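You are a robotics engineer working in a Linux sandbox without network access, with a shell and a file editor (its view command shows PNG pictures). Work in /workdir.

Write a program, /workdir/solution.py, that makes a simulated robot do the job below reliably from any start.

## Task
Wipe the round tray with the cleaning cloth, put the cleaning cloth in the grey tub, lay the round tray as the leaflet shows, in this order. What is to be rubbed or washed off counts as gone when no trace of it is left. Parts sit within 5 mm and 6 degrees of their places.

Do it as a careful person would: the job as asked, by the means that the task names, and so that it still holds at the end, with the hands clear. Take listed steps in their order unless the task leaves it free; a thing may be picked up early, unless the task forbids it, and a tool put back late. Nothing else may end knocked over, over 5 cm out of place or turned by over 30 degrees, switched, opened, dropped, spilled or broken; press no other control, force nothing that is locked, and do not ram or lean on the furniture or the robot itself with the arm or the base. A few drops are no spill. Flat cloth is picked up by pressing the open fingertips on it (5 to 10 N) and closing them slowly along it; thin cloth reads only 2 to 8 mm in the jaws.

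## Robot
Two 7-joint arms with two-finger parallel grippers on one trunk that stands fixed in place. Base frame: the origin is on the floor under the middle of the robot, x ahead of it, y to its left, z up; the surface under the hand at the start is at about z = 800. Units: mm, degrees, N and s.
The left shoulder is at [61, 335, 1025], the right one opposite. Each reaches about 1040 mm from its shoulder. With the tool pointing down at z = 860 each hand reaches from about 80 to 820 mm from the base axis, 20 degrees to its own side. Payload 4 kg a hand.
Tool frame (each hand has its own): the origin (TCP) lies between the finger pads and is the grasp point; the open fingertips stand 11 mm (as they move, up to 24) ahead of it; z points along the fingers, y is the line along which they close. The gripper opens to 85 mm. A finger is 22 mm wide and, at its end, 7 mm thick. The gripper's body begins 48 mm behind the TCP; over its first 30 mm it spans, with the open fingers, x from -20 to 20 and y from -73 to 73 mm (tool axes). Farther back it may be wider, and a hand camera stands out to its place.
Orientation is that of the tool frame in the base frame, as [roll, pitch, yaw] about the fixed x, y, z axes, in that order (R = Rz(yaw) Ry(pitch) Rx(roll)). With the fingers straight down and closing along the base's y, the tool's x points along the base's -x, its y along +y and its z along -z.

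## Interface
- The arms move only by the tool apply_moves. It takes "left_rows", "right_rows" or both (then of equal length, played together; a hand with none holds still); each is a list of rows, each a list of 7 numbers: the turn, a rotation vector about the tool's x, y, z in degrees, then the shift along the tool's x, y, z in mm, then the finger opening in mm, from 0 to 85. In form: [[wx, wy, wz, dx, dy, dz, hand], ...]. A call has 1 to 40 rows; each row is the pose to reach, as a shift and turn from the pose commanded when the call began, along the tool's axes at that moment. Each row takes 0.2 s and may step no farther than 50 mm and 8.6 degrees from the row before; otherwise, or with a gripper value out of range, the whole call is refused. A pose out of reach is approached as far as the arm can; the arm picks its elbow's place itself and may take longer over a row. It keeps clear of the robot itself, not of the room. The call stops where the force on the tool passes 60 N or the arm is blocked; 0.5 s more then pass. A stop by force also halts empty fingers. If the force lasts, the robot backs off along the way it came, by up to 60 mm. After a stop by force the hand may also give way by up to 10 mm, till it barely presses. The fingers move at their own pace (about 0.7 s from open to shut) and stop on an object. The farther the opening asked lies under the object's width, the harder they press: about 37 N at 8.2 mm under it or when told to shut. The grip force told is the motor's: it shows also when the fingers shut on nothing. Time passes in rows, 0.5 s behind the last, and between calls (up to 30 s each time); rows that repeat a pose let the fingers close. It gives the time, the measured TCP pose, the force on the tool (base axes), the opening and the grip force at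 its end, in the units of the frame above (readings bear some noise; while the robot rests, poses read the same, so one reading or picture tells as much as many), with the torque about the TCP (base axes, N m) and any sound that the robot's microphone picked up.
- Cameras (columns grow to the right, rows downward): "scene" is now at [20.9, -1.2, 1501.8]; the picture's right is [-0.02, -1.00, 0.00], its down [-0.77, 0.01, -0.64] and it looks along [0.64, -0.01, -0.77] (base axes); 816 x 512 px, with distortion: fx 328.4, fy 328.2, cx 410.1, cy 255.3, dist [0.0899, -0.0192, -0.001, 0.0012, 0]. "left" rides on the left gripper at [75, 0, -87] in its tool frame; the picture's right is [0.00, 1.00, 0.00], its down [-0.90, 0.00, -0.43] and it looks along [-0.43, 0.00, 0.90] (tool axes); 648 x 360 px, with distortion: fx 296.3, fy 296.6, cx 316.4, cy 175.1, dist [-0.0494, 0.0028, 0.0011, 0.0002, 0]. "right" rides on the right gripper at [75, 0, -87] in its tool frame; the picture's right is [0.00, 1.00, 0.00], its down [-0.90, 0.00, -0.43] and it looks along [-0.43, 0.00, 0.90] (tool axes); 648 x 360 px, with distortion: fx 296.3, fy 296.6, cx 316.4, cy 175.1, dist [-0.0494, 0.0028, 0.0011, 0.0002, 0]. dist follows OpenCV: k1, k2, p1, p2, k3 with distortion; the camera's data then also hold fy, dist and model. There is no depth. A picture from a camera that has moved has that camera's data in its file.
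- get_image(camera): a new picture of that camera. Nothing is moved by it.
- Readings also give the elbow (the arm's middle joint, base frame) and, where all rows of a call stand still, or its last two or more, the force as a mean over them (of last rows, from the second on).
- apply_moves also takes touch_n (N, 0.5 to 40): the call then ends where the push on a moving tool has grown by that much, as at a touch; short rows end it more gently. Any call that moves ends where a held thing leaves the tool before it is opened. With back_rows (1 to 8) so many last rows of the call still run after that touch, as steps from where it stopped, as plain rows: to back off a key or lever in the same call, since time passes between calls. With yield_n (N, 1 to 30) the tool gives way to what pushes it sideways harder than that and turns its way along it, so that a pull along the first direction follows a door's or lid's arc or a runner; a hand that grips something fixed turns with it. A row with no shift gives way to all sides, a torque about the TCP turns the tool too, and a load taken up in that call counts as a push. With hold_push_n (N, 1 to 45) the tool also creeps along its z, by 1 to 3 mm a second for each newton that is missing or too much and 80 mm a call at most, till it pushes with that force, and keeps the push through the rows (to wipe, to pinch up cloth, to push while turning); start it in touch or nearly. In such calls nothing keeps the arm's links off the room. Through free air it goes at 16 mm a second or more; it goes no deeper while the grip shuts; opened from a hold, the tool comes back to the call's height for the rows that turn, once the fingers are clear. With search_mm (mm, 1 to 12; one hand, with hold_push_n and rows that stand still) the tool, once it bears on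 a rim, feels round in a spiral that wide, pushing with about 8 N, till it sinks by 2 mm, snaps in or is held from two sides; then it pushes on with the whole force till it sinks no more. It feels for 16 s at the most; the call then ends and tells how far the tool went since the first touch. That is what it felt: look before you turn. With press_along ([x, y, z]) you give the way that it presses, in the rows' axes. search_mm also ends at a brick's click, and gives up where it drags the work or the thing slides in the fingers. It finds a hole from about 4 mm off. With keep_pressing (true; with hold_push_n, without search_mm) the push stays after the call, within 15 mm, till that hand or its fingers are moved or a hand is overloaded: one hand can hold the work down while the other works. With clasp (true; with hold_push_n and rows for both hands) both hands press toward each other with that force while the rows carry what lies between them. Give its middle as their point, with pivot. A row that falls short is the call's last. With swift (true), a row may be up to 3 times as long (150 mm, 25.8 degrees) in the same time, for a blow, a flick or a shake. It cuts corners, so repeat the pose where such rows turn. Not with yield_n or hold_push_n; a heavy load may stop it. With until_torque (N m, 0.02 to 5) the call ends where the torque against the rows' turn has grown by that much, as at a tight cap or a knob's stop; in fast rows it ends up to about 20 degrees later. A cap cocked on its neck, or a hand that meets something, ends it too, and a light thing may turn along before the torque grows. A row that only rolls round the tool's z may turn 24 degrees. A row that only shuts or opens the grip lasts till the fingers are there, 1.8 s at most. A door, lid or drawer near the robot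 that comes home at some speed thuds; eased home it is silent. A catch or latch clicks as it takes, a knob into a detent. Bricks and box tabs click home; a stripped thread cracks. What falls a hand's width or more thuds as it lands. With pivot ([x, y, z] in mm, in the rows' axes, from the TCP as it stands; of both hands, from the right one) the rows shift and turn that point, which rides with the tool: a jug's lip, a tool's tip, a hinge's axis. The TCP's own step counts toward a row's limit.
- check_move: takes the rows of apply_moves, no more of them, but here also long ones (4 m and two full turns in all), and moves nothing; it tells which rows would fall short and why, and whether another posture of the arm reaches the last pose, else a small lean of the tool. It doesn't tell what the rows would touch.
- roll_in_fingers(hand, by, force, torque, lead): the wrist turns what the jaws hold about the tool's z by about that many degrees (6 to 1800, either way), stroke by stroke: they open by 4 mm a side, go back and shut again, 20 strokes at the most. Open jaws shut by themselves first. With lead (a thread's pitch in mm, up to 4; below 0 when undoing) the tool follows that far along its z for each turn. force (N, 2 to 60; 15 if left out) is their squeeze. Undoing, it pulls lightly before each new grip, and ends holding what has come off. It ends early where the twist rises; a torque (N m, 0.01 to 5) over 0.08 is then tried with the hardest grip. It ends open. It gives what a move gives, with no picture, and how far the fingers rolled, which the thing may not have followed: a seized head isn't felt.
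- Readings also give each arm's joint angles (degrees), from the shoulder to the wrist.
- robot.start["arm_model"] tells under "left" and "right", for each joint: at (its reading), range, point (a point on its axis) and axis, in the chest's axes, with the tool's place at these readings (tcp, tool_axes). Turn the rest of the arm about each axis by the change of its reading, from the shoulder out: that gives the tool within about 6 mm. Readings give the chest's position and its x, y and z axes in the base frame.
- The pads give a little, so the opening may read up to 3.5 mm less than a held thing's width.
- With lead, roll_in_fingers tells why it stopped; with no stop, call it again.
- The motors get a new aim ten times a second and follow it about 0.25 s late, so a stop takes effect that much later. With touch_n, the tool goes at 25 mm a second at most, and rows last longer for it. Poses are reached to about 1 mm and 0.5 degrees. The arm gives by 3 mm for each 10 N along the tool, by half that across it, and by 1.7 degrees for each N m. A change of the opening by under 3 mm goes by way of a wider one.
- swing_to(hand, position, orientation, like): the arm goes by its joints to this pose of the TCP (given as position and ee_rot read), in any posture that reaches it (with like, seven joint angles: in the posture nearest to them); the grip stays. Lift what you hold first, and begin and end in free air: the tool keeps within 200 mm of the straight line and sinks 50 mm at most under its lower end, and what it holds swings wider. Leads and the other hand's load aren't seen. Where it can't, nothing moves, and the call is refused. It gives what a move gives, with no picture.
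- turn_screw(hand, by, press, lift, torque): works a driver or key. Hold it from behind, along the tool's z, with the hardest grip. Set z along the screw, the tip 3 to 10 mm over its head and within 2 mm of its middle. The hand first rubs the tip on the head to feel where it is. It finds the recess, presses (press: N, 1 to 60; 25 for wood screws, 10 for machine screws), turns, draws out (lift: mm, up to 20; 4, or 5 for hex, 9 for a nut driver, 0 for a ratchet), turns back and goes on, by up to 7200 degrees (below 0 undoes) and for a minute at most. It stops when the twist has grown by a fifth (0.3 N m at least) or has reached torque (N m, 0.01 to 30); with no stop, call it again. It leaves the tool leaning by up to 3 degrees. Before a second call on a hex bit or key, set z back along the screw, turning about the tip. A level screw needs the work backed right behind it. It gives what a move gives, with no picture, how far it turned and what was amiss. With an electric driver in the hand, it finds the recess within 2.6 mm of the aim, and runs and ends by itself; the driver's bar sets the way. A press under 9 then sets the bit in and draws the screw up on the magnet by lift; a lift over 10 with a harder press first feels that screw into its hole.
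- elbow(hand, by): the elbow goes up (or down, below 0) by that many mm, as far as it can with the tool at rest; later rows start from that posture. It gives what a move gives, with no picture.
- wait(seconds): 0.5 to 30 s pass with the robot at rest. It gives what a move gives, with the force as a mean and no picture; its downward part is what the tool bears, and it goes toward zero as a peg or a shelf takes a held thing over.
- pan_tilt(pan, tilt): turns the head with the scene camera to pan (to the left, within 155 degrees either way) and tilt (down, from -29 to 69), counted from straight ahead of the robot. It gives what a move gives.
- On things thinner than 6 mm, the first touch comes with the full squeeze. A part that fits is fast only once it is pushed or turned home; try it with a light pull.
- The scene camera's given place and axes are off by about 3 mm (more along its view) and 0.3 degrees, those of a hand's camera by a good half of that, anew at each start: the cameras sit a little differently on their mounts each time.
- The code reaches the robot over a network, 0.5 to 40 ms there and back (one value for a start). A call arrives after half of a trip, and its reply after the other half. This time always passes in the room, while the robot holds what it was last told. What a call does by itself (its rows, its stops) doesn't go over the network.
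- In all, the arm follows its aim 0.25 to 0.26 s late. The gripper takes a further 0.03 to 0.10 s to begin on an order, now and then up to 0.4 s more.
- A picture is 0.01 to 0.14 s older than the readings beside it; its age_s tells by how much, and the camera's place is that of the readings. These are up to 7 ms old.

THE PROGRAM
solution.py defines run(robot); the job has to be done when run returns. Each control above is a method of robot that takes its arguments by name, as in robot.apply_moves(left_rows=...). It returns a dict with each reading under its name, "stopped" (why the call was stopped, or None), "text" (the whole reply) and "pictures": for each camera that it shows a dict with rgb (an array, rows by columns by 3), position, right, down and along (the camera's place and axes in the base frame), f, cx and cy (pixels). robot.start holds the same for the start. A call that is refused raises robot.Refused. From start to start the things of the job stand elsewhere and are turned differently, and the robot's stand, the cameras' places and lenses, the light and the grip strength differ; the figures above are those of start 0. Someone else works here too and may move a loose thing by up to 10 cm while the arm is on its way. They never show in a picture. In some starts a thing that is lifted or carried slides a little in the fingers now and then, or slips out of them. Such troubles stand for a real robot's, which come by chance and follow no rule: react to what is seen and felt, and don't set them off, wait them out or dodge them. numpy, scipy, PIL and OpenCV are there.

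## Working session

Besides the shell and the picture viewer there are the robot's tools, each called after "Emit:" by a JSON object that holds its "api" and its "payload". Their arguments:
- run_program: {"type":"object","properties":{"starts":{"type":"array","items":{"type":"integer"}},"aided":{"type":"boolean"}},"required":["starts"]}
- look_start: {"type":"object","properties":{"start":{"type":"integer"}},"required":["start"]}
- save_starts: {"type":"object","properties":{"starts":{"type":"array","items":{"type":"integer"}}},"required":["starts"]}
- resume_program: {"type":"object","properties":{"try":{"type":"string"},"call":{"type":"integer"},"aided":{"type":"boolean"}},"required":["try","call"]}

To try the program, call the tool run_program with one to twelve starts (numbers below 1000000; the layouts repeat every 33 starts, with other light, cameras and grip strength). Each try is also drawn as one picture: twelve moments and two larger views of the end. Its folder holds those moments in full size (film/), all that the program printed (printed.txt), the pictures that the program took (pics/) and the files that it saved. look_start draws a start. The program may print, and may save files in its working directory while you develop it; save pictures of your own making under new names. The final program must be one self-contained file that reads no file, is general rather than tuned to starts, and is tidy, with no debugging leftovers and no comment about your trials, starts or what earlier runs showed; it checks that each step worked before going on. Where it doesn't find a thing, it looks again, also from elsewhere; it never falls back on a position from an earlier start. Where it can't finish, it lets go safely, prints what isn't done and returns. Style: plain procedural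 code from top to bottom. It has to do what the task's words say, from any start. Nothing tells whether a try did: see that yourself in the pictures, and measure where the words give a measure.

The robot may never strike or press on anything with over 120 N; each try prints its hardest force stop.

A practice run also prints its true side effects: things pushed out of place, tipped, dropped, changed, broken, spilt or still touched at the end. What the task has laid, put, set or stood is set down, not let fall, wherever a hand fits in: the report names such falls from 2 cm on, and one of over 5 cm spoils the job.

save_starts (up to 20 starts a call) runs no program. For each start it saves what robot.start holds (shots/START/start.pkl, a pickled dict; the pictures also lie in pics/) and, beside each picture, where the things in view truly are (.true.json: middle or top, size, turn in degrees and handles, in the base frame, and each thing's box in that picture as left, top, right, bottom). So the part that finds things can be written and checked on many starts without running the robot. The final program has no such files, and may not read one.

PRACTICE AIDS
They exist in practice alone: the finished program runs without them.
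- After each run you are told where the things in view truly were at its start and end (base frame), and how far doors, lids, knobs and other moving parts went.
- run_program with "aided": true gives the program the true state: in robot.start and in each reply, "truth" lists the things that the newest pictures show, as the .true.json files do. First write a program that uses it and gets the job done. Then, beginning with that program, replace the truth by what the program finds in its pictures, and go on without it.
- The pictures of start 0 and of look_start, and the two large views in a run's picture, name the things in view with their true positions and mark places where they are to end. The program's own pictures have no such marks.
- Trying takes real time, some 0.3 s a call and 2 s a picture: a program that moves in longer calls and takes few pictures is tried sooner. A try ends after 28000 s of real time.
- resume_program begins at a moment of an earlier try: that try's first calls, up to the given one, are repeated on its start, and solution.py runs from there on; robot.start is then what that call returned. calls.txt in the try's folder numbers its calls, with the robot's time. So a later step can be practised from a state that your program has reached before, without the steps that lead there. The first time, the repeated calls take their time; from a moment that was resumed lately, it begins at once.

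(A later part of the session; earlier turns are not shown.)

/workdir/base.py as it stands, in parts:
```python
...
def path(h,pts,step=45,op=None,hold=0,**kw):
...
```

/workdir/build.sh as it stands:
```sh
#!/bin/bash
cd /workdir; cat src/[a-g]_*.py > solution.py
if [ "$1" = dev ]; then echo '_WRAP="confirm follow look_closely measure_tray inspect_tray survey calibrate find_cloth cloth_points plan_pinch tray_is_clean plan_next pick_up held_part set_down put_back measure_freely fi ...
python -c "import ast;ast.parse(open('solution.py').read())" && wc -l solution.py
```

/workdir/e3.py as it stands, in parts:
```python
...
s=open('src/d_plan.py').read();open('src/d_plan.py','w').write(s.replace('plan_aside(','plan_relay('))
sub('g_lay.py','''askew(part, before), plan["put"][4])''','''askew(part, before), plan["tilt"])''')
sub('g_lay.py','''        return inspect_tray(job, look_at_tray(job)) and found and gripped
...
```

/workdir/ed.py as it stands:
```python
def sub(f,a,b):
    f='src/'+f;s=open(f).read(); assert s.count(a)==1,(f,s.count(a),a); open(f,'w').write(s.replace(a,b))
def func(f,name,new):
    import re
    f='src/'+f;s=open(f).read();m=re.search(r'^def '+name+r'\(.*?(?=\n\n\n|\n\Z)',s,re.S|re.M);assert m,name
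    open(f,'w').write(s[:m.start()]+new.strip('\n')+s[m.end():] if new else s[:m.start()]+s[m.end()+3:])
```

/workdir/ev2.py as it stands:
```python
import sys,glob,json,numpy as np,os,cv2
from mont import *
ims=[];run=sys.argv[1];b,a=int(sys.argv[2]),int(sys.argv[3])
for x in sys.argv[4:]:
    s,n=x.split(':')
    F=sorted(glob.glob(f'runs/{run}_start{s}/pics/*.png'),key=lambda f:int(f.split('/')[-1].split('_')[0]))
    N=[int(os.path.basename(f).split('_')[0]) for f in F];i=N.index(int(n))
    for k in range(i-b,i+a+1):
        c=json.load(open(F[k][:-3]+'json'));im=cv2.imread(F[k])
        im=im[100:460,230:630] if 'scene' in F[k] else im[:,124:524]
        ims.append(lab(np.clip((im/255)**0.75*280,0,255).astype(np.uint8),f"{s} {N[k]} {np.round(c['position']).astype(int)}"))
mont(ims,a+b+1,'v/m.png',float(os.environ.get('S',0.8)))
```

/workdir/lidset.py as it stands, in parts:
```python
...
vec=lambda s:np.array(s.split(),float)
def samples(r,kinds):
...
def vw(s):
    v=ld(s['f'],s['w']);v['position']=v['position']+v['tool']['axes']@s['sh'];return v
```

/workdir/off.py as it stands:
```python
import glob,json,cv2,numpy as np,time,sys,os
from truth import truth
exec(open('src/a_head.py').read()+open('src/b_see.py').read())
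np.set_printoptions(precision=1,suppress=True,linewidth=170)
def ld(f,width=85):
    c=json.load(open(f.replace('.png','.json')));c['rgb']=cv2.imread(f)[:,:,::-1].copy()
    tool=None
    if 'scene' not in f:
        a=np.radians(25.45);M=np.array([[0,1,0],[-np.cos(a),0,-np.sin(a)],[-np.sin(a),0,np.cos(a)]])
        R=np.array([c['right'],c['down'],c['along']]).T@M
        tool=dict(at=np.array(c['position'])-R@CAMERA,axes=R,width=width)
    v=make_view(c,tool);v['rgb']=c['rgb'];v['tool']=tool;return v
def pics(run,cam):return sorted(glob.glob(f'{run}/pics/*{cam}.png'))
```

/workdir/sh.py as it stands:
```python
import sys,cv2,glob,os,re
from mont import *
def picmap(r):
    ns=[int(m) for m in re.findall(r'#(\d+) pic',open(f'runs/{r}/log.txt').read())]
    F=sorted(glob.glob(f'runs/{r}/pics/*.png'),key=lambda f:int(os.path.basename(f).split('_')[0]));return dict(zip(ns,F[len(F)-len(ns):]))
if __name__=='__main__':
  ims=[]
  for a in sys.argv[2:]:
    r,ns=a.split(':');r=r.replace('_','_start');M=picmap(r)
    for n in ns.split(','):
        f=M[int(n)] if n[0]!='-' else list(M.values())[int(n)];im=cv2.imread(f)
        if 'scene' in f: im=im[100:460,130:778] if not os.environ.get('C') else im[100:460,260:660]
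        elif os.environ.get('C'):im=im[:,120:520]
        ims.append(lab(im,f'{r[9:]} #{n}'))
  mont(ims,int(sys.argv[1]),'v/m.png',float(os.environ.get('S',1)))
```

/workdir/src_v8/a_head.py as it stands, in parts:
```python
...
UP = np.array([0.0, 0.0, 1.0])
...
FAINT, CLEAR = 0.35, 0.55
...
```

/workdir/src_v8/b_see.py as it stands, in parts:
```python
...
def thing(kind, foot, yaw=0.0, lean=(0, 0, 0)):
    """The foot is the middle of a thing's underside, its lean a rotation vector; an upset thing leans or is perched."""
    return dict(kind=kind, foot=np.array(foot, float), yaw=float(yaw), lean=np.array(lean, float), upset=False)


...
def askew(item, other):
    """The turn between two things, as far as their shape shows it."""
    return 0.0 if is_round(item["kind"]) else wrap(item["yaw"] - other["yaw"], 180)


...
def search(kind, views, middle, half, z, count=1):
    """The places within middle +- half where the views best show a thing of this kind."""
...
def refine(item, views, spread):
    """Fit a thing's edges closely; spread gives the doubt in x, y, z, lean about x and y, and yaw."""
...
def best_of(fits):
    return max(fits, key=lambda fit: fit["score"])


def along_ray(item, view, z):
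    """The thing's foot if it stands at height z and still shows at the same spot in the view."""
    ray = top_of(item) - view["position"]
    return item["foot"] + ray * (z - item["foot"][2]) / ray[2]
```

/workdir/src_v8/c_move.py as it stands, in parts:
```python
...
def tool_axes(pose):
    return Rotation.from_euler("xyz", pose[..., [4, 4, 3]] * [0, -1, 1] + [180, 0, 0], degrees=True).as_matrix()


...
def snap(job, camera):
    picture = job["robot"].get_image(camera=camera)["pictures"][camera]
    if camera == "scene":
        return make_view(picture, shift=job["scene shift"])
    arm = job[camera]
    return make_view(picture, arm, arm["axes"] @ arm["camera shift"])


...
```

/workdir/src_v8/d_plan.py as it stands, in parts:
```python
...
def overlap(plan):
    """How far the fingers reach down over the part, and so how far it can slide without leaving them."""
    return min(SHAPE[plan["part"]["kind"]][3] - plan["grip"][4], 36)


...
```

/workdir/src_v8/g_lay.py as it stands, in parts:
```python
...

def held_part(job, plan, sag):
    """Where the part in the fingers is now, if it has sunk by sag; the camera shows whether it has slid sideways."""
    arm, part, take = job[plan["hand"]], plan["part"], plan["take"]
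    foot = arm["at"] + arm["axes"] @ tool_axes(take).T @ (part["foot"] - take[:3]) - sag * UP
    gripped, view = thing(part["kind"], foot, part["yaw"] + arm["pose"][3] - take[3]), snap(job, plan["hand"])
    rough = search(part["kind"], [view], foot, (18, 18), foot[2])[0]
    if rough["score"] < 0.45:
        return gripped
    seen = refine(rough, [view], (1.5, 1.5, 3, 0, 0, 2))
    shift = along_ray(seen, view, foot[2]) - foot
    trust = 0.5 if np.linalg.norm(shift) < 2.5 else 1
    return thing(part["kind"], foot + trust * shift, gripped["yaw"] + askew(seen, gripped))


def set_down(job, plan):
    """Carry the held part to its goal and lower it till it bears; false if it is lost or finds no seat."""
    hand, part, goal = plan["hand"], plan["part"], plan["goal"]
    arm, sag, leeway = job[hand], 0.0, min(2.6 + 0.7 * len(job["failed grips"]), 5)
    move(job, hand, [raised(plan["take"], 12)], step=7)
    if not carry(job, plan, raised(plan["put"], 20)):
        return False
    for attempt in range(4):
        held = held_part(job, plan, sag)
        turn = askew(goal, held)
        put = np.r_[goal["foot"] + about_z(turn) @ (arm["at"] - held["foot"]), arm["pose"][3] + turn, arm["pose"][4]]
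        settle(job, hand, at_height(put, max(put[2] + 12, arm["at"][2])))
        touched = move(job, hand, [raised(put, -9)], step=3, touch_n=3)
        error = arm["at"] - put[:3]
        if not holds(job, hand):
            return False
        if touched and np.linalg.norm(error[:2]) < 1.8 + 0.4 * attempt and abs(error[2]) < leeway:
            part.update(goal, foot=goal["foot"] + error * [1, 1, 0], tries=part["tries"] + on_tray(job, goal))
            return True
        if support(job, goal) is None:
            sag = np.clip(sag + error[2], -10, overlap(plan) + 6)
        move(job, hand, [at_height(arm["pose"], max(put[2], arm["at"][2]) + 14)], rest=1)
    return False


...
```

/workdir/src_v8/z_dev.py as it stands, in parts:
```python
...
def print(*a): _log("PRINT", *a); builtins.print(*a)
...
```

View /workdir/v/m.png

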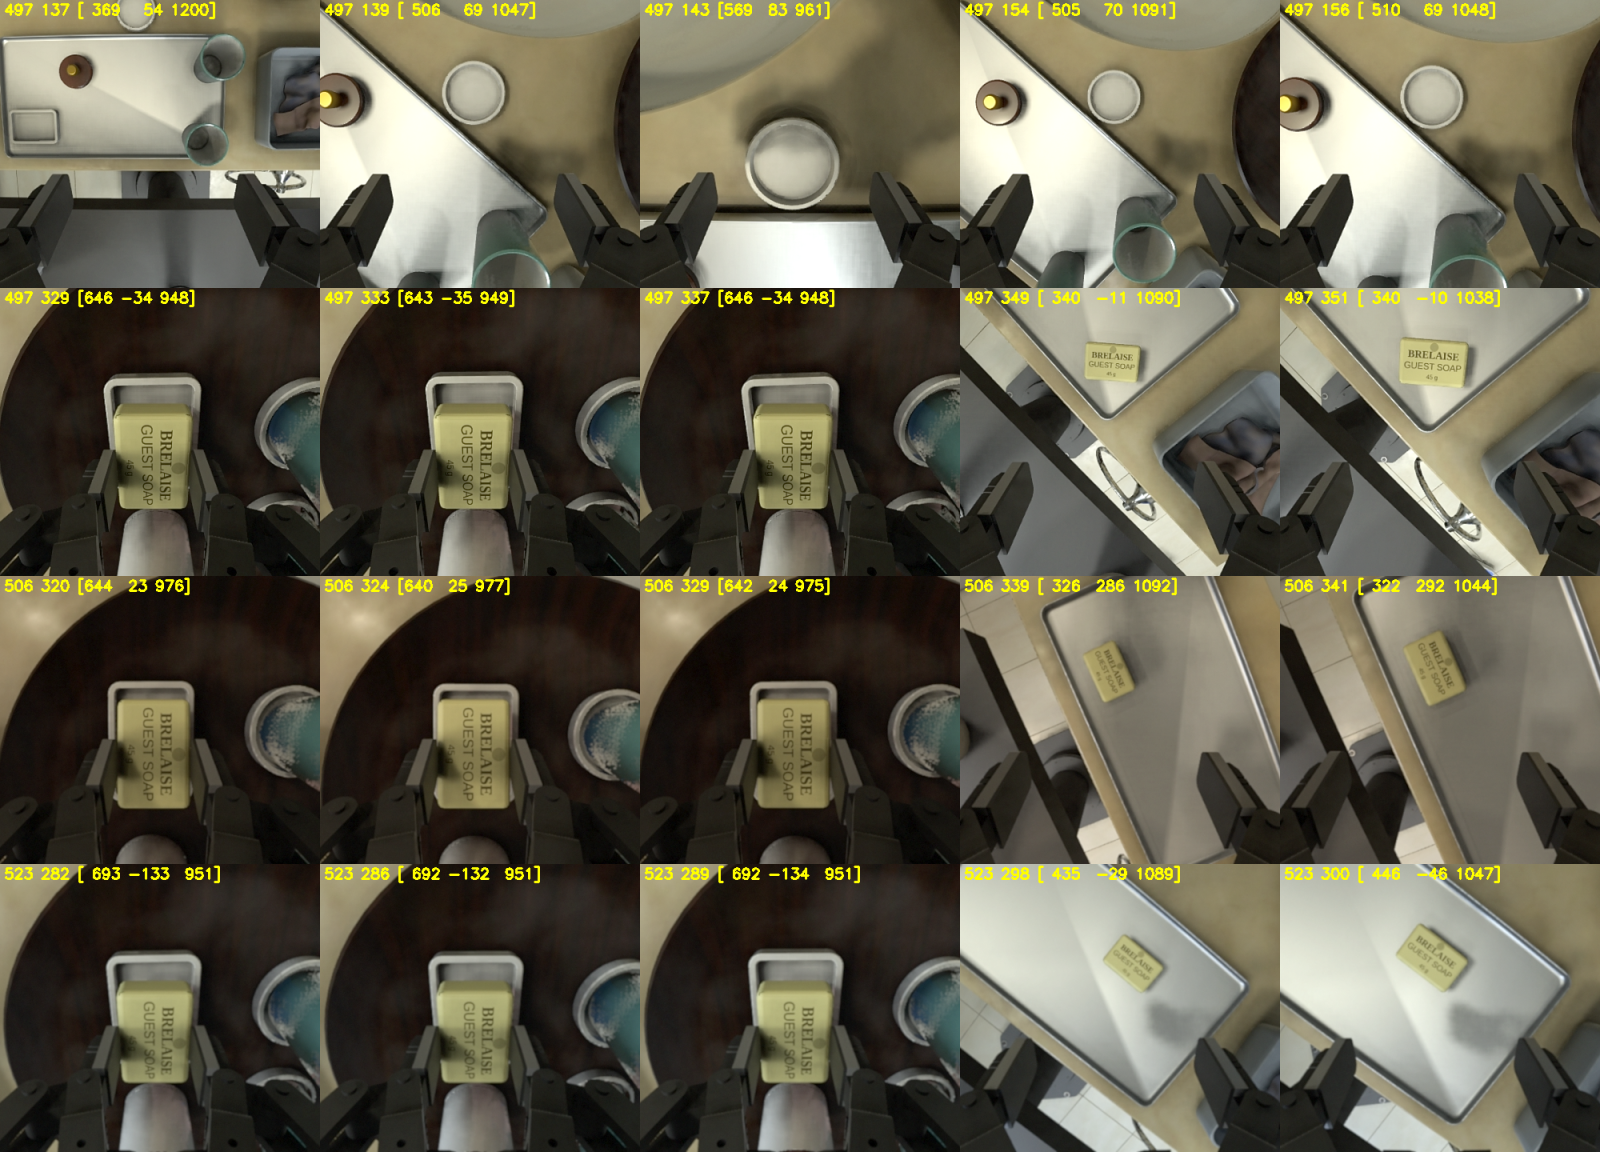

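```bash
cd /workdir && for r in 018 021; do for f in runs/${r}_*/log.txt; do if grep -q "set_down.*\(soap\|lid\|beaker\).*False" $f; then echo "== $f"; awk '/pick_up/{buf=""} {buf=buf "\n" $0} /set_down.*(soap|lid|beaker).*False/{print buf}' $f | grep "pick_up\|EXP\|TOUCH\|SEAT" | sed 's/ q \[.*\]//; s/  */ /g' | cut -c1-210; fi; done; done
```

```text
== runs/018_start304/log.txt
 394.1 pick_up <plan right <beaker [510.5 167.6 800. ] y0.0 s0.34>->[744.7 -97.7 810. ] w57.6 take[511.4 167.9 883.6 47.9 15.3] put[744.8 -97.6 893.6 48. 15. ] c19.4 wide75.6> => True
== runs/018_start305/log.txt
 466.8 pick_up <plan right <beaker [393.7 334.9 800. ] y0.0 s0.59>->[742.5 -99.6 810. ] w57.6 take[393.3 334.9 883.3 59.8 22.2] put[742.5 -99.7 894.1 60. 22. ] c25.7 wide75.6> => True
 476.4 EXP <beaker [744. -98. 846.6] y0.5> beaker err [-0. -0. -4.4] tilt 2 FIT beaker err [-1.7 -2.8 -4.4] tilt 2 SLID [-1.7 -2.8 0. ] 0.0
 481.1 #251 r n16 touch_n=3 [743.9 -97. 889.7] w 56.2 f [ 0.4 -1.1 0. ] stopped in row 16 (right hand): TOUCH
 482.0 EXP <beaker [743.7 -97.1 824.2] y0.6> beaker err [-0.3 -0.1 -4.8] tilt 2 FIT beaker err [-2. -3. -4.8] tilt 2 SLID [-1.7 -2.9 0. ] 0.0
 484.3 #254 r n8 touch_n=3 [744.4 -96.7 889.9] w 56.2 f [-0.2 0.7 0.9] stopped in row 8 (right hand): TOUCH
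 485.2 EXP <beaker [743.7 -96.6 823.6] y0.5> beaker err [-0.3 -0.6 -4.4] tilt 2 FIT beaker err [-2.1 -3.1 -4.4] tilt 2 SLID [-1.8 -2.4 -0. ] 0.0
 487.8 #257 r n8 touch_n=3 [745. -97.1 889.7] w 56.2 f [-0.4 0.6 -0.4] stopped in row 8 (right hand): TOUCH
 488.7 EXP <beaker [744.3 -97.3 825.2] y0.5> beaker err [ 0.3 -0.3 -3.8] tilt 2 FIT beaker err [-1.7 -2.9 -3.8] tilt 2 SLID [-2. -2.5 -0. ] 0.0
 491.1 #260 r n9 touch_n=3 [745.3 -97.3 890. ] w 56.2 f [0.2 0.7 0.5] stopped in row 9 (right hand): TOUCH
 492.0 SEAT beaker [-0.4 0.7 12.5] False
== runs/018_start311/log.txt
1000.3 pick_up <plan right <soap [362.6 272.5 804. ] y105.3 s0.82>->[641.6 -53.1 810. ] w40 take[362.7 269.8 839.3 105.4 8.1] put[641.6 -50.6 844.8 -90. 8. ] c8.2 wide58> => True
1010.6 EXP <soap [641.3 -53. 830.9] y-90.0> soap err [-0.7 -1. 7.9] tilt 2 dyaw 0.0 FIT soap err [-1. -1.8 7.9] tilt 2 dyaw -0.1 SLID [-0.3 -0.8 0. ] -0.1
1012.7 #514 r n10 touch_n=3 [642.5 -49.9 852.8] w 40.0 f [-0.3 0.7 0.1] stopped in row 7 (right hand): TOUCH
1013.6 EXP <soap [642.1 -53.5 832. ] y-90.0> soap err [-0.9 -0.5 8. ] tilt 0 dyaw 0.0 FIT soap err [-2.9 -4.9 8. ] tilt 0 dyaw -0.3 SLID [-2. -4.4 -0. ] -0.4
1016.0 #518 r n11 touch_n=3 [643.8 -45.9 860.7] w 40.0 f [-0.2 -0.4 0.6] stopped in row 5 (right hand): TOUCH
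1017.0 EXP <soap [643.4 -49. 838.8] y-89.5> soap err [-0.6 0. 7.8] tilt 0 dyaw -0.5 FIT soap err [-0.8 -1. 7.8] tilt 0 dyaw -0.0 SLID [-0.2 -1. -0. ] 0.5
1020.9 #523 r n13 touch_n=3 [642.4 -49.4 852.9] w 40.0 f [-0.6 0.2 1. ] stopped in row 9 (right hand): TOUCH
1021.8 EXP <soap [641.5 -52. 831.8] y-90.4> soap err [-0.5 -1. 7.8] tilt 0 dyaw -0.4 FIT soap err [-2.4 -4.7 7.8] tilt 0 dyaw -0.9 SLID [-1.8 -3.7 -0. ] -0.5
1024.7 #527 r n11 touch_n=3 [644.2 -46.3 852.7] w 40.0 f [-0.1 -0.1 0.2] stopped in row 7 (right hand): TOUCH
1025.6 SEAT soap [ 0.2 0.7 21.1] False
== runs/021_start405/log.txt
 536.5 pick_up <plan right <soap [337.6 -12.1 804. ] y-44.9 s0.74>->[ 641.4 -105.9 810. ] w40 take[338.3 -12.1 837.5 135.3 0. ] put[ 641.4 -105.9 843.5 90. 0. ] c7.9 wide58> => True
 541.7 EXP <soap [ 641.4 -107.5 834.8] y-90.1> FIT SLID [ 0.3 1. -0. ] 0.0
 544.2 #307 r n12 touch_n=3 [ 641.1 -106.2 848.4] w 40.0 f [-0.6 -0.6 0.3] stopped in row 9 (right hand): TOUCH
 545.2 EXP <soap [ 640.3 -105.4 827.4] y-90.1> FIT SLID [ 0.4 1. -0. ] 0.2
 548.0 #311 r n9 touch_n=3 [ 643. -106.9 848.4] w 40.0 f [ 0.2 1.2 -0.1] stopped in row 6 (right hand): TOUCH
 548.9 EXP <soap [ 642.3 -106.8 828.5] y-90.6> FIT SLID [0.1 1. 0. ] 0.3
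 551.0 #314 r n10 touch_n=3 [ 641.9 -107.3 848.2] w 40.0 f [-0.2 -0.2 0.5] stopped in row 7 (right hand): TOUCH
 552.0 EXP <soap [ 640.2 -107.2 828.1] y-90.1> FIT SLID [0.2 0.9 0. ] 0.2
 554.2 #317 r n10 touch_n=3 [ 643.1 -107.7 848.2] w 40.0 f [-0.3 0.3 1.2] stopped in row 7 (right hand): TOUCH
 555.2 SEAT soap [ 2. -1.3 19.4] False
== runs/021_start417/log.txt
 548.6 pick_up <plan right <soap [ 387.4 -115. 804. ] y-45.1 s0.53>->[ 690.6 -205.3 810. ] w40 take[ 387. -115.5 838.6 135.2 0. ] put[ 690.6 -205.3 843.5 90. 0. ] c7.1 wide58> => True
 553.9 EXP <soap [ 690.6 -204.7 831.5] y-90.0> FIT SLID [-1.5 2.3 0. ] 0.5
 556.9 #320 r n11 touch_n=3 [ 691.3 -208.5 850.9] w 39.9 f [ 0.7 -0.3 -0.3] stopped in row 7 (right hand): TOUCH
 557.9 EXP <soap [ 691.7 -207.1 831.1] y-90.5> FIT SLID [-0.3 0.9 -0. ] 0.3
 560.1 #323 r n11 touch_n=3 [ 690.9 -206.7 851.1] w 39.9 f [-0.1 0.4 0.7] stopped in row 7 (right hand): TOUCH
 561.0 EXP <soap [ 691.9 -207.4 829.9] y-90.5> FIT SLID [-0.2 1. -0. ] 0.4
 564.6 #328 r n10 touch_n=3 [ 690.3 -207.4 851.1] w 39.9 f [ 0. -0.2 -0.1] stopped in row 7 (right hand): TOUCH
 565.6 EXP <soap [ 691.1 -207.9 830.8] y-90.5> FIT SLID [-0.3 1. -0. ] 0.5
 568.5 #332 r n11 touch_n=3 [ 689.1 -205.8 851.1] w 39.9 f [-0.4 0. 0.4] stopped in row 7 (right hand): TOUCH
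 569.6 SEAT soap [-0.5 0. 21. ] False
== runs/021_start420/log.txt
 346.1 pick_up <plan right <lid [528.8 -29.4 800. ] y0.0 s0.70>->[ 641.1 -300.3 857.7] w17.7 take[528.8 -28.9 838. 36. 0.2] put[ 641.1 -300.3 894.7 -0. 0. ] c14.1 wide35.7> => True
 351.7 EXP <lid [ 641. -298.8 887.3] y-35.8> FIT SLID [6.1 0.1 0. ] 0.0
 354.5 #191 r n13 touch_n=3 [ 637.6 -300.5 911.5] w 17.6 f [-0.1 -0.2 1.5] stopped in row 7 (right hand): TOUCH
 355.4 EXP <lid [ 635.8 -303.4 887. ] y-35.8> FIT SLID [9.1 0.8 0. ] 0.0
 358.7 #196 r n13 touch_n=3 [ 632.3 -300.7 914.5] w 17.6 f [-0.1 0.6 0.6] stopped in row 6 (right hand): TOUCH
 359.6 EXP <lid [ 631.4 -299.5 890.2] y-35.8> FIT SLID [-0.2 0.1 0. ] 0.0
 362.6 #200 r n14 touch_n=3 [ 641.8 -301.6 913.2] w 16.1 f [-0.3 -0.3 0.8] stopped in row 7 (right hand): TOUCH
 363.5 EXP <lid [ 641.8 -302.6 888.7] y-35.8> FIT SLID [1.2 3.2 0. ] 0.0
 366.1 #204 r n14 touch_n=3 [ 640.6 -303.2 913.9] w 16.1 f [ 0.1 -0.6 0.5] stopped in row 6 (right hand): TOUCH
 367.0 SEAT lid [ 0.4 0.4 32.2] False
== runs/021_start426/log.txt
 472.4 pick_up <plan right <soap [526.8 63.1 800. ] y78.7 s0.75>->[ 640.6 -104.9 810. ] w40 take[526.7 63.4 833.2 78.8 0.1] put[ 640.6 -104.9 843.5 -90. 0. ] c5.2 wide51.0> => True
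 480.9 EXP <soap [ 640.1 -104.7 833.6] y-90.0> FIT SLID [-1.3 -3. 0. ] 0.1
 484.2 #258 r n11 touch_n=3 [ 642.6 -101.8 846.5] w 39.8 f [0.9 0.7 0.5] stopped in row 9 (right hand): TOUCH
 485.1 EXP <soap [ 641.8 -102. 827.5] y-90.2> FIT SLID [-1. -3. 0.] 0.2
 487.2 #261 r n9 touch_n=3 [ 642.5 -101.3 846.8] w 39.8 f [-0.1 -0.1 -0.4] stopped in row 7 (right hand): TOUCH
 488.1 EXP <soap [ 641.8 -100.6 828. ] y-90.2> FIT SLID [-1. -3.1 0. ] 0.2
 491.0 #265 r n9 touch_n=3 [ 641.5 -102.6 846.9] w 39.8 f [-0.6 0.2 0.7] stopped in row 7 (right hand): TOUCH
 491.9 EXP <soap [ 641. -103.2 827.3] y-90.3> FIT SLID [-0.9 -2.8 0. ] 0.2
 494.1 #268 r n9 touch_n=3 [ 641.7 -102.6 846.8] w 39.8 f [-0.2 -0.3 0.5] stopped in row 7 (right hand): TOUCH
 495.1 SEAT soap [ 0.3 0. 16.8] False
```

```bash
cd /workdir && cat > t30.py <<'E'
from lidset import *
from multiprocessing import Pool
import collections
def one(s):
    v=vw(s);L=open(f"runs/{s['r']}/log.txt").read().splitlines()
    i=[k for k,l in enumerate(L) if f"#{s['n']} pic" in l][0]
    m=[re.search(r'EXP <(\w+) \[([^\]]*)\]',l) for l in L[i:i+3]];E=vec([x for x in m if x][0][2])
    r=search(s['kind'],[v],E,(18,18),E[2])[0]
    if r['score']<0.45:return None
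    a=refine(r,[v],(1.5,1.5,3,0,0,2));old=along_ray(a,v,E[2])
    G=[dict(r,foot=along_ray(r,v,E[2]-d)) for d in (0,5,10)]
    f=best_of(refine(g,[v],(1.5,1.5,2.5,0,0,2)) for g in G)
    return s['kind'],s['r'][9:],s['n'],s['tilt'],E-s['T'],old-s['T'],f['foot']-s['T'],round(f['score'],2)
if __name__=='__main__':
    S=[s for k in ('015','018') for d in sorted(glob.glob(f'runs/{k}_*')) for s in samples(os.path.basename(d),('soap','beaker','lid')) if s['held']]
    with Pool(2) as p:O=[o for o in p.map(one,S) if o]
    for k in ('soap','beaker','lid'):
        Q=[o for o in O if o[0]==k];A=np.array([o[6] for o in Q]);B=np.array([o[5] for o in Q])
        print(k,len(Q),'old',B.mean(0),B.std(0),'free',A.mean(0),A.std(0))
        for o in Q:
            if abs(o[4][2])>2.5 or abs(o[6][2])>3:print('  ',*o[1:])
E
python t30.py
```

```text
soap 37 old [-0.5 -0.2  1.2] [0.8 2.6 3. ] free [-0.9  0.3  0.7] [2.7 2.7 2. ]
   101 166 0 [-1.   0.2  0.4] [-2.4 -8.8  0.4] [ -8.5 -10.8  -5. ] 0.12
   105 216 0 [0.8 0.8 0.4] [ 0.1 -0.6  0.4] [0.1 1.4 3.1] 0.64
   111 244 1 [-0.3 -1.3  3.2] [0.3 0.3 3.2] [ 0.3 -0.9  1.5] 0.61
   111 248 1 [ 0.2 -0.4  3.9] [0.4 0.9 3.9] [ 0.4 -0.2  2.1] 0.65
   113 221 1 [0.3 1.2 4.8] [ 0.1 -2.   4.8] [ 0.1 -0.8  2.4] 0.69
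   113 226 1 [-0.2  0.9  4.9] [-0.  -2.   4.9] [-0.  -0.3  1.5] 0.65
   115 205 0 [0.4 0.2 3.7] [-1.1 10.4  3.7] [-14.2  10.7  -7.6] 0.2
   117 507 167 [ 1.2  0.1 -7.2] [ 0.6  0.5 -7.2] [ 0.5  0.2 -3.2] 0.43
   311 513 2 [-0.7 -1.   7.9] [-1.4 -2.7  7.9] [-1.4  0.6  1.9] 0.68
   311 516 0 [-0.9 -0.5  8. ] [-1.2 -2.6  8. ] [-1.1  0.8  1.3] 0.7
   311 520 0 [-0.6  0.   7.8] [-1.1 -2.   7.8] [-1.1  1.3  1.4] 0.7
   311 525 0 [-0.5 -1.   7.8] [-1.  -3.   7.8] [-1.   0.5  1.2] 0.69
beaker 56 old [-0.5 -0.4 -0.6] [0.8 1.2 1.5] free [-0.1 -0.1  0.6] [0.8 1.  0.9]
   305 249 2 [ 0.   0.  -4.4] [-1.6 -2.8 -4.4] [-0.8 -1.5 -0.3] 0.75
   305 253 2 [-0.3 -0.1 -4.8] [-2.  -3.  -4.8] [-1.2 -1.6 -0.6] 0.82
   305 256 2 [-0.3 -0.6 -4.4] [-2.1 -3.  -4.4] [-1.3 -1.7 -0.4] 0.82
   305 259 2 [ 0.3 -0.3 -3.8] [-1.6 -2.8 -3.8] [-0.8 -1.5  0.2] 0.82
   317 216 2 [ 0.4 -0.3 -5.5] [-2.7 -2.5 -5.5] [-1.  -0.7 -0.8] 0.7
   317 220 2 [ 0.9 -0.3 -5.3] [-2.3 -2.9 -5.3] [-0.5 -1.  -0.4] 0.73
lid 50 old [ 0.5 -0.2 -0.1] [0.8 0.7 0.4] free [-0.2 -0.3 -5.5] [1.2 0.7 3.9]
   105 199 1 [-2.   0.3 -0.4] [ 0.8  0.  -0.4] [-0.5 -0.2 -4.3] 0.62
   106 153 0 [-0.7  0.4 -0.3] [ 0.5  0.4 -0.3] [-1.1 -0.1 -8. ] 0.55
   112 141 1 [1.6 0.1 0.4] [0.4 0.4 0.4] [2.2 0.7 3.1] 0.66
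   113 203 0 [ 0.8 -1.  -0.2] [ 1.5 -1.5 -0.2] [-0.1 -1.5 -4.9] 0.6
   117 182 0 [-2.  -2.6  0.2] [1.4 0.  0.2] [-0.3 -0.3 -7.7] 0.66
   117 186 0 [-2.1 -2.7 -0.2] [ 1.1  0.3 -0.2] [-0.5  0.  -8.1] 0.7
   117 191 0 [-1.8 -3.4  0. ] [ 1.3 -0.6  0. ] [-0.2 -0.9 -7.2] 0.69
   117 195 0 [-2.3 -3.   0.3] [ 1.  -0.3  0.3] [-0.7 -0.7 -7.7] 0.67
   117 224 0 [ 0.7 -0.6 -0.1] [ 0.7 -1.2 -0.1] [ 0.5 -0.5 -9.3] 0.66
   117 228 0 [ 0.7 -0.7 -0.6] [ 0.1 -0.8 -0.6] [ 0.2 -0.7 -9.9] 0.73
   117 233 0 [ 1.1 -0.6  0.2] [ 0.6 -0.5  0.2] [ 0.8 -0.5 -8.8] 0.72
   117 238 0 [ 0.8 -0.8  0.3] [ 0.3 -0.1  0.3] [ 0.5 -0.1 -8.9] 0.69
   117 268 1 [-0.2 -0.2 -0.2] [-0.1 -0.8 -0.2] [-0.5 -0.6 -3. ] 0.71
   117 272 1 [-0.3  0.  -0.4] [ 0.  -0.6 -0.4] [  0.3  -0.4 -10.1] 0.72
   117 276 1 [0.1 0.1 0.1] [ 0.2 -0.5  0.1] [ 0.5 -0.6 -9.5] 0.72
   117 280 1 [-0.5  0.  -0.3] [-0.4 -0.4 -0.3] [-0.7 -0.5 -3.1] 0.72
   117 312 0 [-0.1  0.8 -0.4] [ 1.7  0.2 -0.4] [ 0.1 -0.1 -7.7] 0.69
   117 316 0 [-0.4  0.7 -0.1] [ 1.9 -0.1 -0.1] [ 0.2 -0.5 -7.8] 0.68
   117 320 0 [-0.8  0.7  0.1] [ 0.9 -0.1  0.1] [-0.8 -0.3 -7.4] 0.71
   117 325 0 [-0.3  0.6 -0.5] [ 1.6  0.1 -0.5] [ 0.  -0.2 -7.8] 0.68
   117 354 0 [-0.5 -0.6  0.2] [ 0.  -0.5  0.2] [ 0.2 -0.5 -9.6] 0.73
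   117 358 0 [-0.6 -0.5  0.6] [ 0.1 -0.3  0.6] [ 0.3 -0.2 -9.6] 0.7
   117 362 0 [-0.3 -0.9 -0.1] [ 0.1 -0.3 -0.1] [  0.2  -0.5 -10.6] 0.71
   117 366 0 [ 0.3 -1.   0.4] [ 1.6 -0.3  0.4] [  0.6  -0.4 -10.4] 0.72
   117 397 0 [-0.2 -0.5 -0.1] [ 1.6 -0.1 -0.1] [  0.7  -0.2 -10. ] 0.72
   117 401 0 [-0.9 -0.1 -0.5] [ 1.   0.4 -0.5] [  0.1   0.2 -10.5] 0.71
   117 405 0 [ 0.1 -0.2 -0.3] [ 1.7  0.4 -0.3] [  0.8   0.2 -10.2] 0.71
   117 410 0 [-0.8 -0.5  0.4] [-0.2 -0.1  0.4] [ 0.  -0.1 -9.2] 0.7
   117 440 0 [-0.7 -1.6  0. ] [ 1.5 -0.8  0. ] [-0.  -1.  -7.2] 0.66
   117 463 0 [-1.6  0.6 -0.1] [ 1.2 -0.5 -0.1] [-6.6 -1.6 -8. ] 0.59
   298 181 0 [1.7 0.7 0.4] [-0.7  1.6  0.4] [ -0.2   1.6 -10. ] 0.63
   303 210 0 [-0.6 -0.4 -0.4] [ 1.1  0.4 -0.4] [-0.1  0.2 -3.9] 0.62
   304 163 1 [ 0.3  0.5 -0.3] [ 1.8  1.7 -0.3] [ 0.2  1.3 -8. ] 0.64
```

```bash
cd /workdir && cat > t31.py <<'E'
from lidset import *
from multiprocessing import Pool
def one(s):
    v=vw(s);L=open(f"runs/{s['r']}/log.txt").read().splitlines()
    i=[k for k,l in enumerate(L) if f"#{s['n']} pic" in l][0]
    m=[re.search(r'EXP <(\w+) \[([^\]]*)\]',l) for l in L[i:i+3]];E=vec([x for x in m if x][0][2])
    r=search(s['kind'],[v],E,(18,18),E[2])[0]
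    a=refine(r,[v],(1.5,1.5,3,0,0,2))
    def fin(sh):return E+sh*(0.5 if np.linalg.norm(sh)<2.5 else 1)-s['T']
    old=fin(along_ray(a,v,E[2])-E) if r['score']>=0.45 else E-s['T']
    f=a;z=E[2]
    if s['kind'] in('soap','beaker'):
        f=best_of(refine(dict(r,foot=along_ray(r,v,E[2]-d)),[v],(1.5,1.5,3,0,0,2)) for d in (0,7));z=f['foot'][2]-1
    new=fin(along_ray(f,v,z)-E) if r['score']>=0.45 and f['score']>=FAINT else E-s['T']
    return s['kind'],s['r'][9:],s['n'],s['tilt'],E-s['T'],old,new,round(r['score'],2),round(f['score'],2)
if __name__=='__main__':
    K=('soap','beaker','lid','jar','coaster','dish')
    S=[s for k in ('015','018') for d in sorted(glob.glob(f'runs/{k}_*')) for s in samples(os.path.basename(d),K) if s['held'] and s['tilt']<20]
    with Pool(2) as p:O=[o for o in p.map(one,S) if o]
    np.set_printoptions(precision=2)
    for k in K:
        Q=[o for o in O if o[0]==k];rms=lambda i:np.sqrt((np.array([o[i] for o in Q])**2).mean(0))
        print(k,len(Q),'exp',rms(4),'old',rms(5),'new',rms(6),'min score',sorted(o[8] for o in Q)[:5])
        for o in Q:
            if np.hypot(*o[6][:2])>2.3 or (k in('soap','beaker') and abs(o[6][2])>1.8) or o[8]<0.4 or o[7]<.45:print('  ',*o[1:4],*[x.round(1) for x in o[4:7]],*o[7:])
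E
python t31.py
```

```text
soap 35 exp [0.65 0.7  3.11] old [0.83 2.54 3.11] new [0.71 0.82 1.87] min score [0.13, 0.13, 0.39, 0.4, 0.6]
   101 166 0 [-1.   0.2  0.4] [-2.4 -8.8  0.4] [-1.   0.2  0.4] 0.48 0.13
   105 220 0 [ 0.6  0.8 -0.5] [ 0.1  0.2 -0.5] [-0.5  1.3  1.9] 0.93 0.67
   111 225 1 [-0.9 -0.5  0.4] [-0.3  0.1  0.4] [-0.1  0.3 -0.1] 0.67 0.39
   115 205 0 [0.4 0.2 3.7] [-1.1 10.4  3.7] [0.4 0.2 3.7] 0.5 0.13
   307 264 0 [0.2 0.4 0. ] [-1.9  2.9  0. ] [-1.8  1.9  9.6] 1.02 0.63
beaker 56 exp [0.7  0.69 1.59] old [0.93 1.14 1.59] new [0.78 0.88 0.66] min score [0.59, 0.61, 0.62, 0.62, 0.64]
   305 253 2 [-0.3 -0.1 -4.8] [-2.  -3.  -4.8] [-1.4 -1.9 -1.6] 0.76 0.81
   305 256 2 [-0.3 -0.6 -4.4] [-2.1 -3.  -4.4] [-1.5 -2.  -1.2] 0.68 0.81
lid 50 exp [0.99 1.05 0.37] old [0.69 0.62 0.37] new [0.69 0.62 0.37] min score [0.53, 0.55, 0.56, 0.57, 0.57]
jar 29 exp [0.64 0.7  2.44] old [0.58 0.63 2.44] new [0.58 0.63 2.44] min score [0.35, 0.38, 0.61, 0.62, 0.66]
   303 163 0 [0.7 1.  9.1] [0.7 1.  9.1] [0.7 1.  9.1] 0.39 0.35
   303 168 0 [0.3 0.9 9.3] [0.3 0.9 9.3] [0.3 0.9 9.3] 0.38 0.38
coaster 51 exp [0.64 0.67 0.47] old [0.49 0.58 0.47] new [0.49 0.58 0.47] min score [0.58, 0.71, 0.73, 0.73, 0.74]
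dish 33 exp [0.59 1.04 2.42] old [0.42 1.24 2.42] new [0.42 1.24 2.42] min score [0.49, 0.66, 0.71, 0.73, 0.77]
   111 183 1 [ 0.3 -0.8  6.2] [0.2 2.4 6.2] [0.2 2.4 6.2] 0.75 0.83
   303 130 0 [ 0.4 -0.2  5.6] [0.4 3.7 5.6] [0.4 3.7 5.6] 0.71 0.84
   303 134 0 [ 0.2 -0.1  5.1] [0.2 3.8 5.1] [0.2 3.8 5.1] 0.67 0.84
```

```bash
cd /workdir && python - <<'E'
from ed import *
func('g_lay.py','held_part','''
def held_part(job, plan, sag, in_doubt):
    """Where the camera shows the part in the fingers; if its sag is in doubt, its size in the picture tells it."""
    arm, part, take = job[plan["hand"]], plan["part"], plan["take"]
    foot = arm["at"] + arm["axes"] @ tool_axes(take).T @ (part["foot"] - take[:3]) - sag * UP
    gripped, view = thing(part["kind"], foot, part["yaw"] + arm["pose"][3] - take[3]), snap(job, plan["hand"])
    rough = search(part["kind"], [view], foot, (18, 18), foot[2])[0]
    guesses = [rough] + [dict(rough, foot=along_ray(rough, view, foot[2] - 7))] * in_doubt
    seen = best_of(refine(guess, [view], (1.5, 1.5, 3, 0, 0, 2)) for guess in guesses)
    if rough["score"] < 0.45 or seen["score"] < FAINT:
        return gripped
    shift = along_ray(seen, view, seen["foot"][2] - 1 if in_doubt else foot[2]) - foot
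    trust = 0.5 if np.linalg.norm(shift) < 2.5 else 1
    return thing(part["kind"], foot + trust * shift, gripped["yaw"] + askew(seen, gripped))
''')
sub('g_lay.py','arm, sag, leeway = job[hand], 0.0, min(','arm, sag, in_doubt, leeway = job[hand], 0.0, False, min(')
sub('g_lay.py','held_part(job, plan, sag)\n        turn','held_part(job, plan, sag, in_doubt)\n        turn')
sub('g_lay.py','''overlap(plan) + 6)
''','''overlap(plan) + 6)
        elif abs(error[2]) >= leeway:
            in_doubt = part["kind"] != "lid"
''')
E
S=0.7 python ev2.py 023 3 1 498:116 506:281 511:148 513:201 498:93
```

```text
(no output)
```

View /workdir/v/m.png

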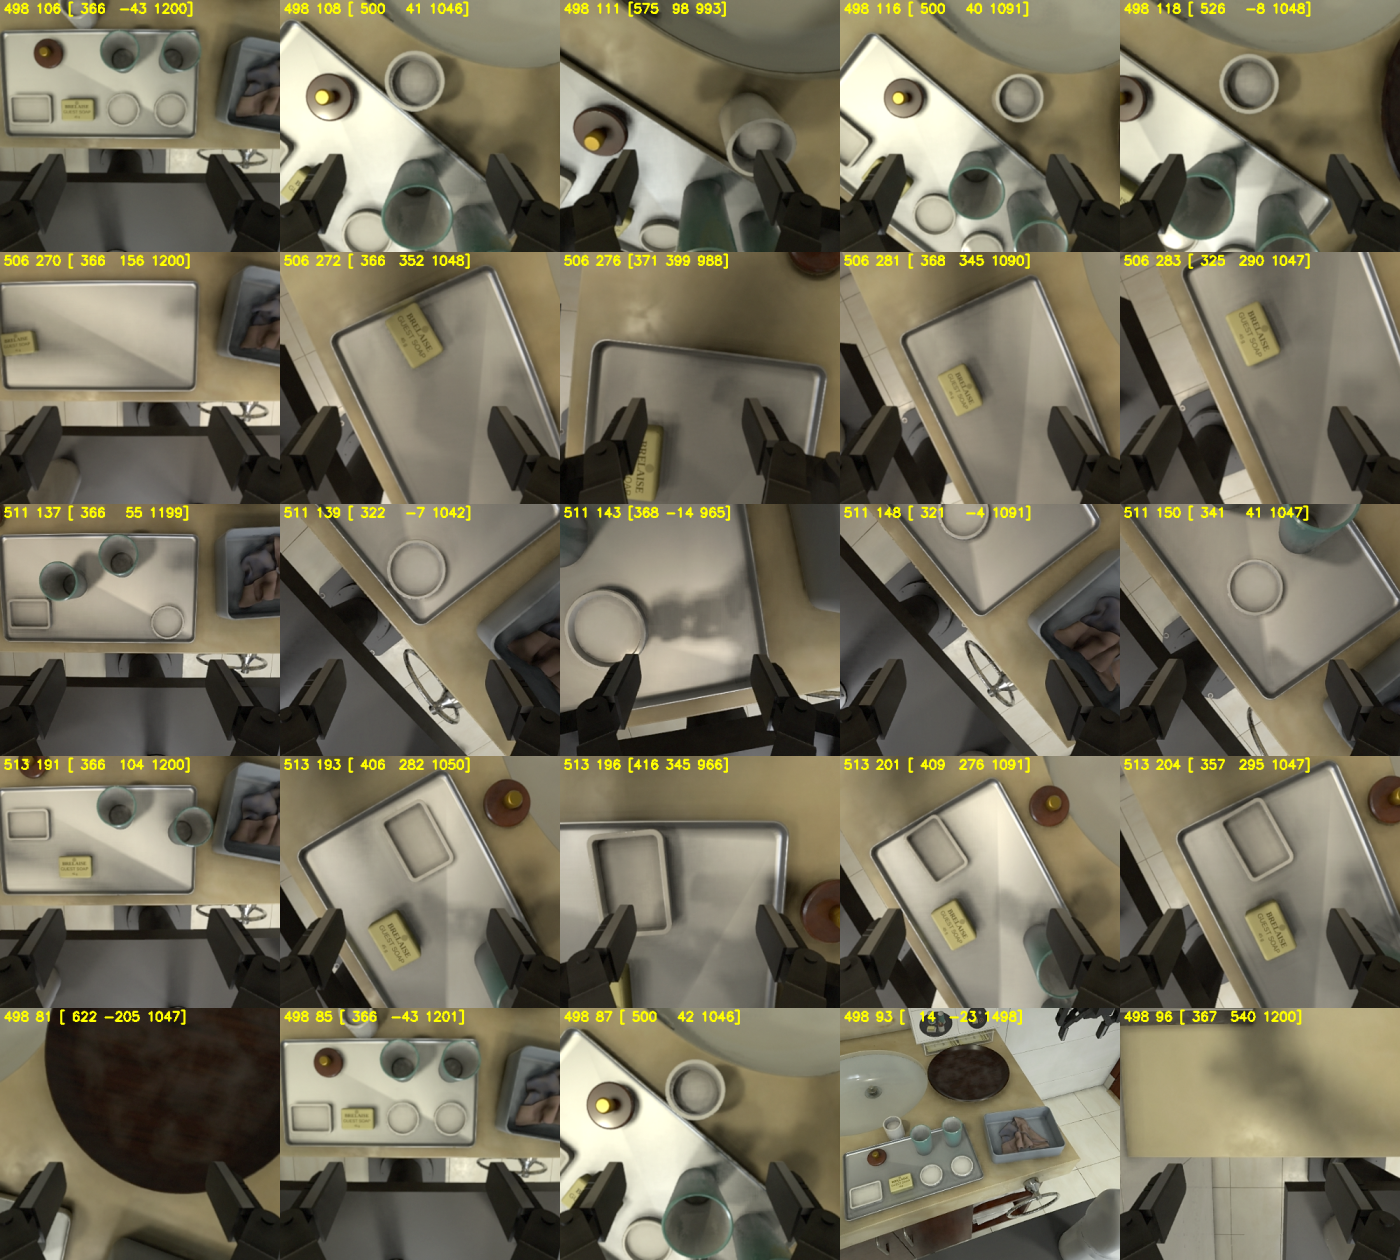

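```bash
cd /workdir && ./build.sh dev && awk 'length>120' src/[a-g]*.py | wc -l
```

```text
1449 solution.py
0
```

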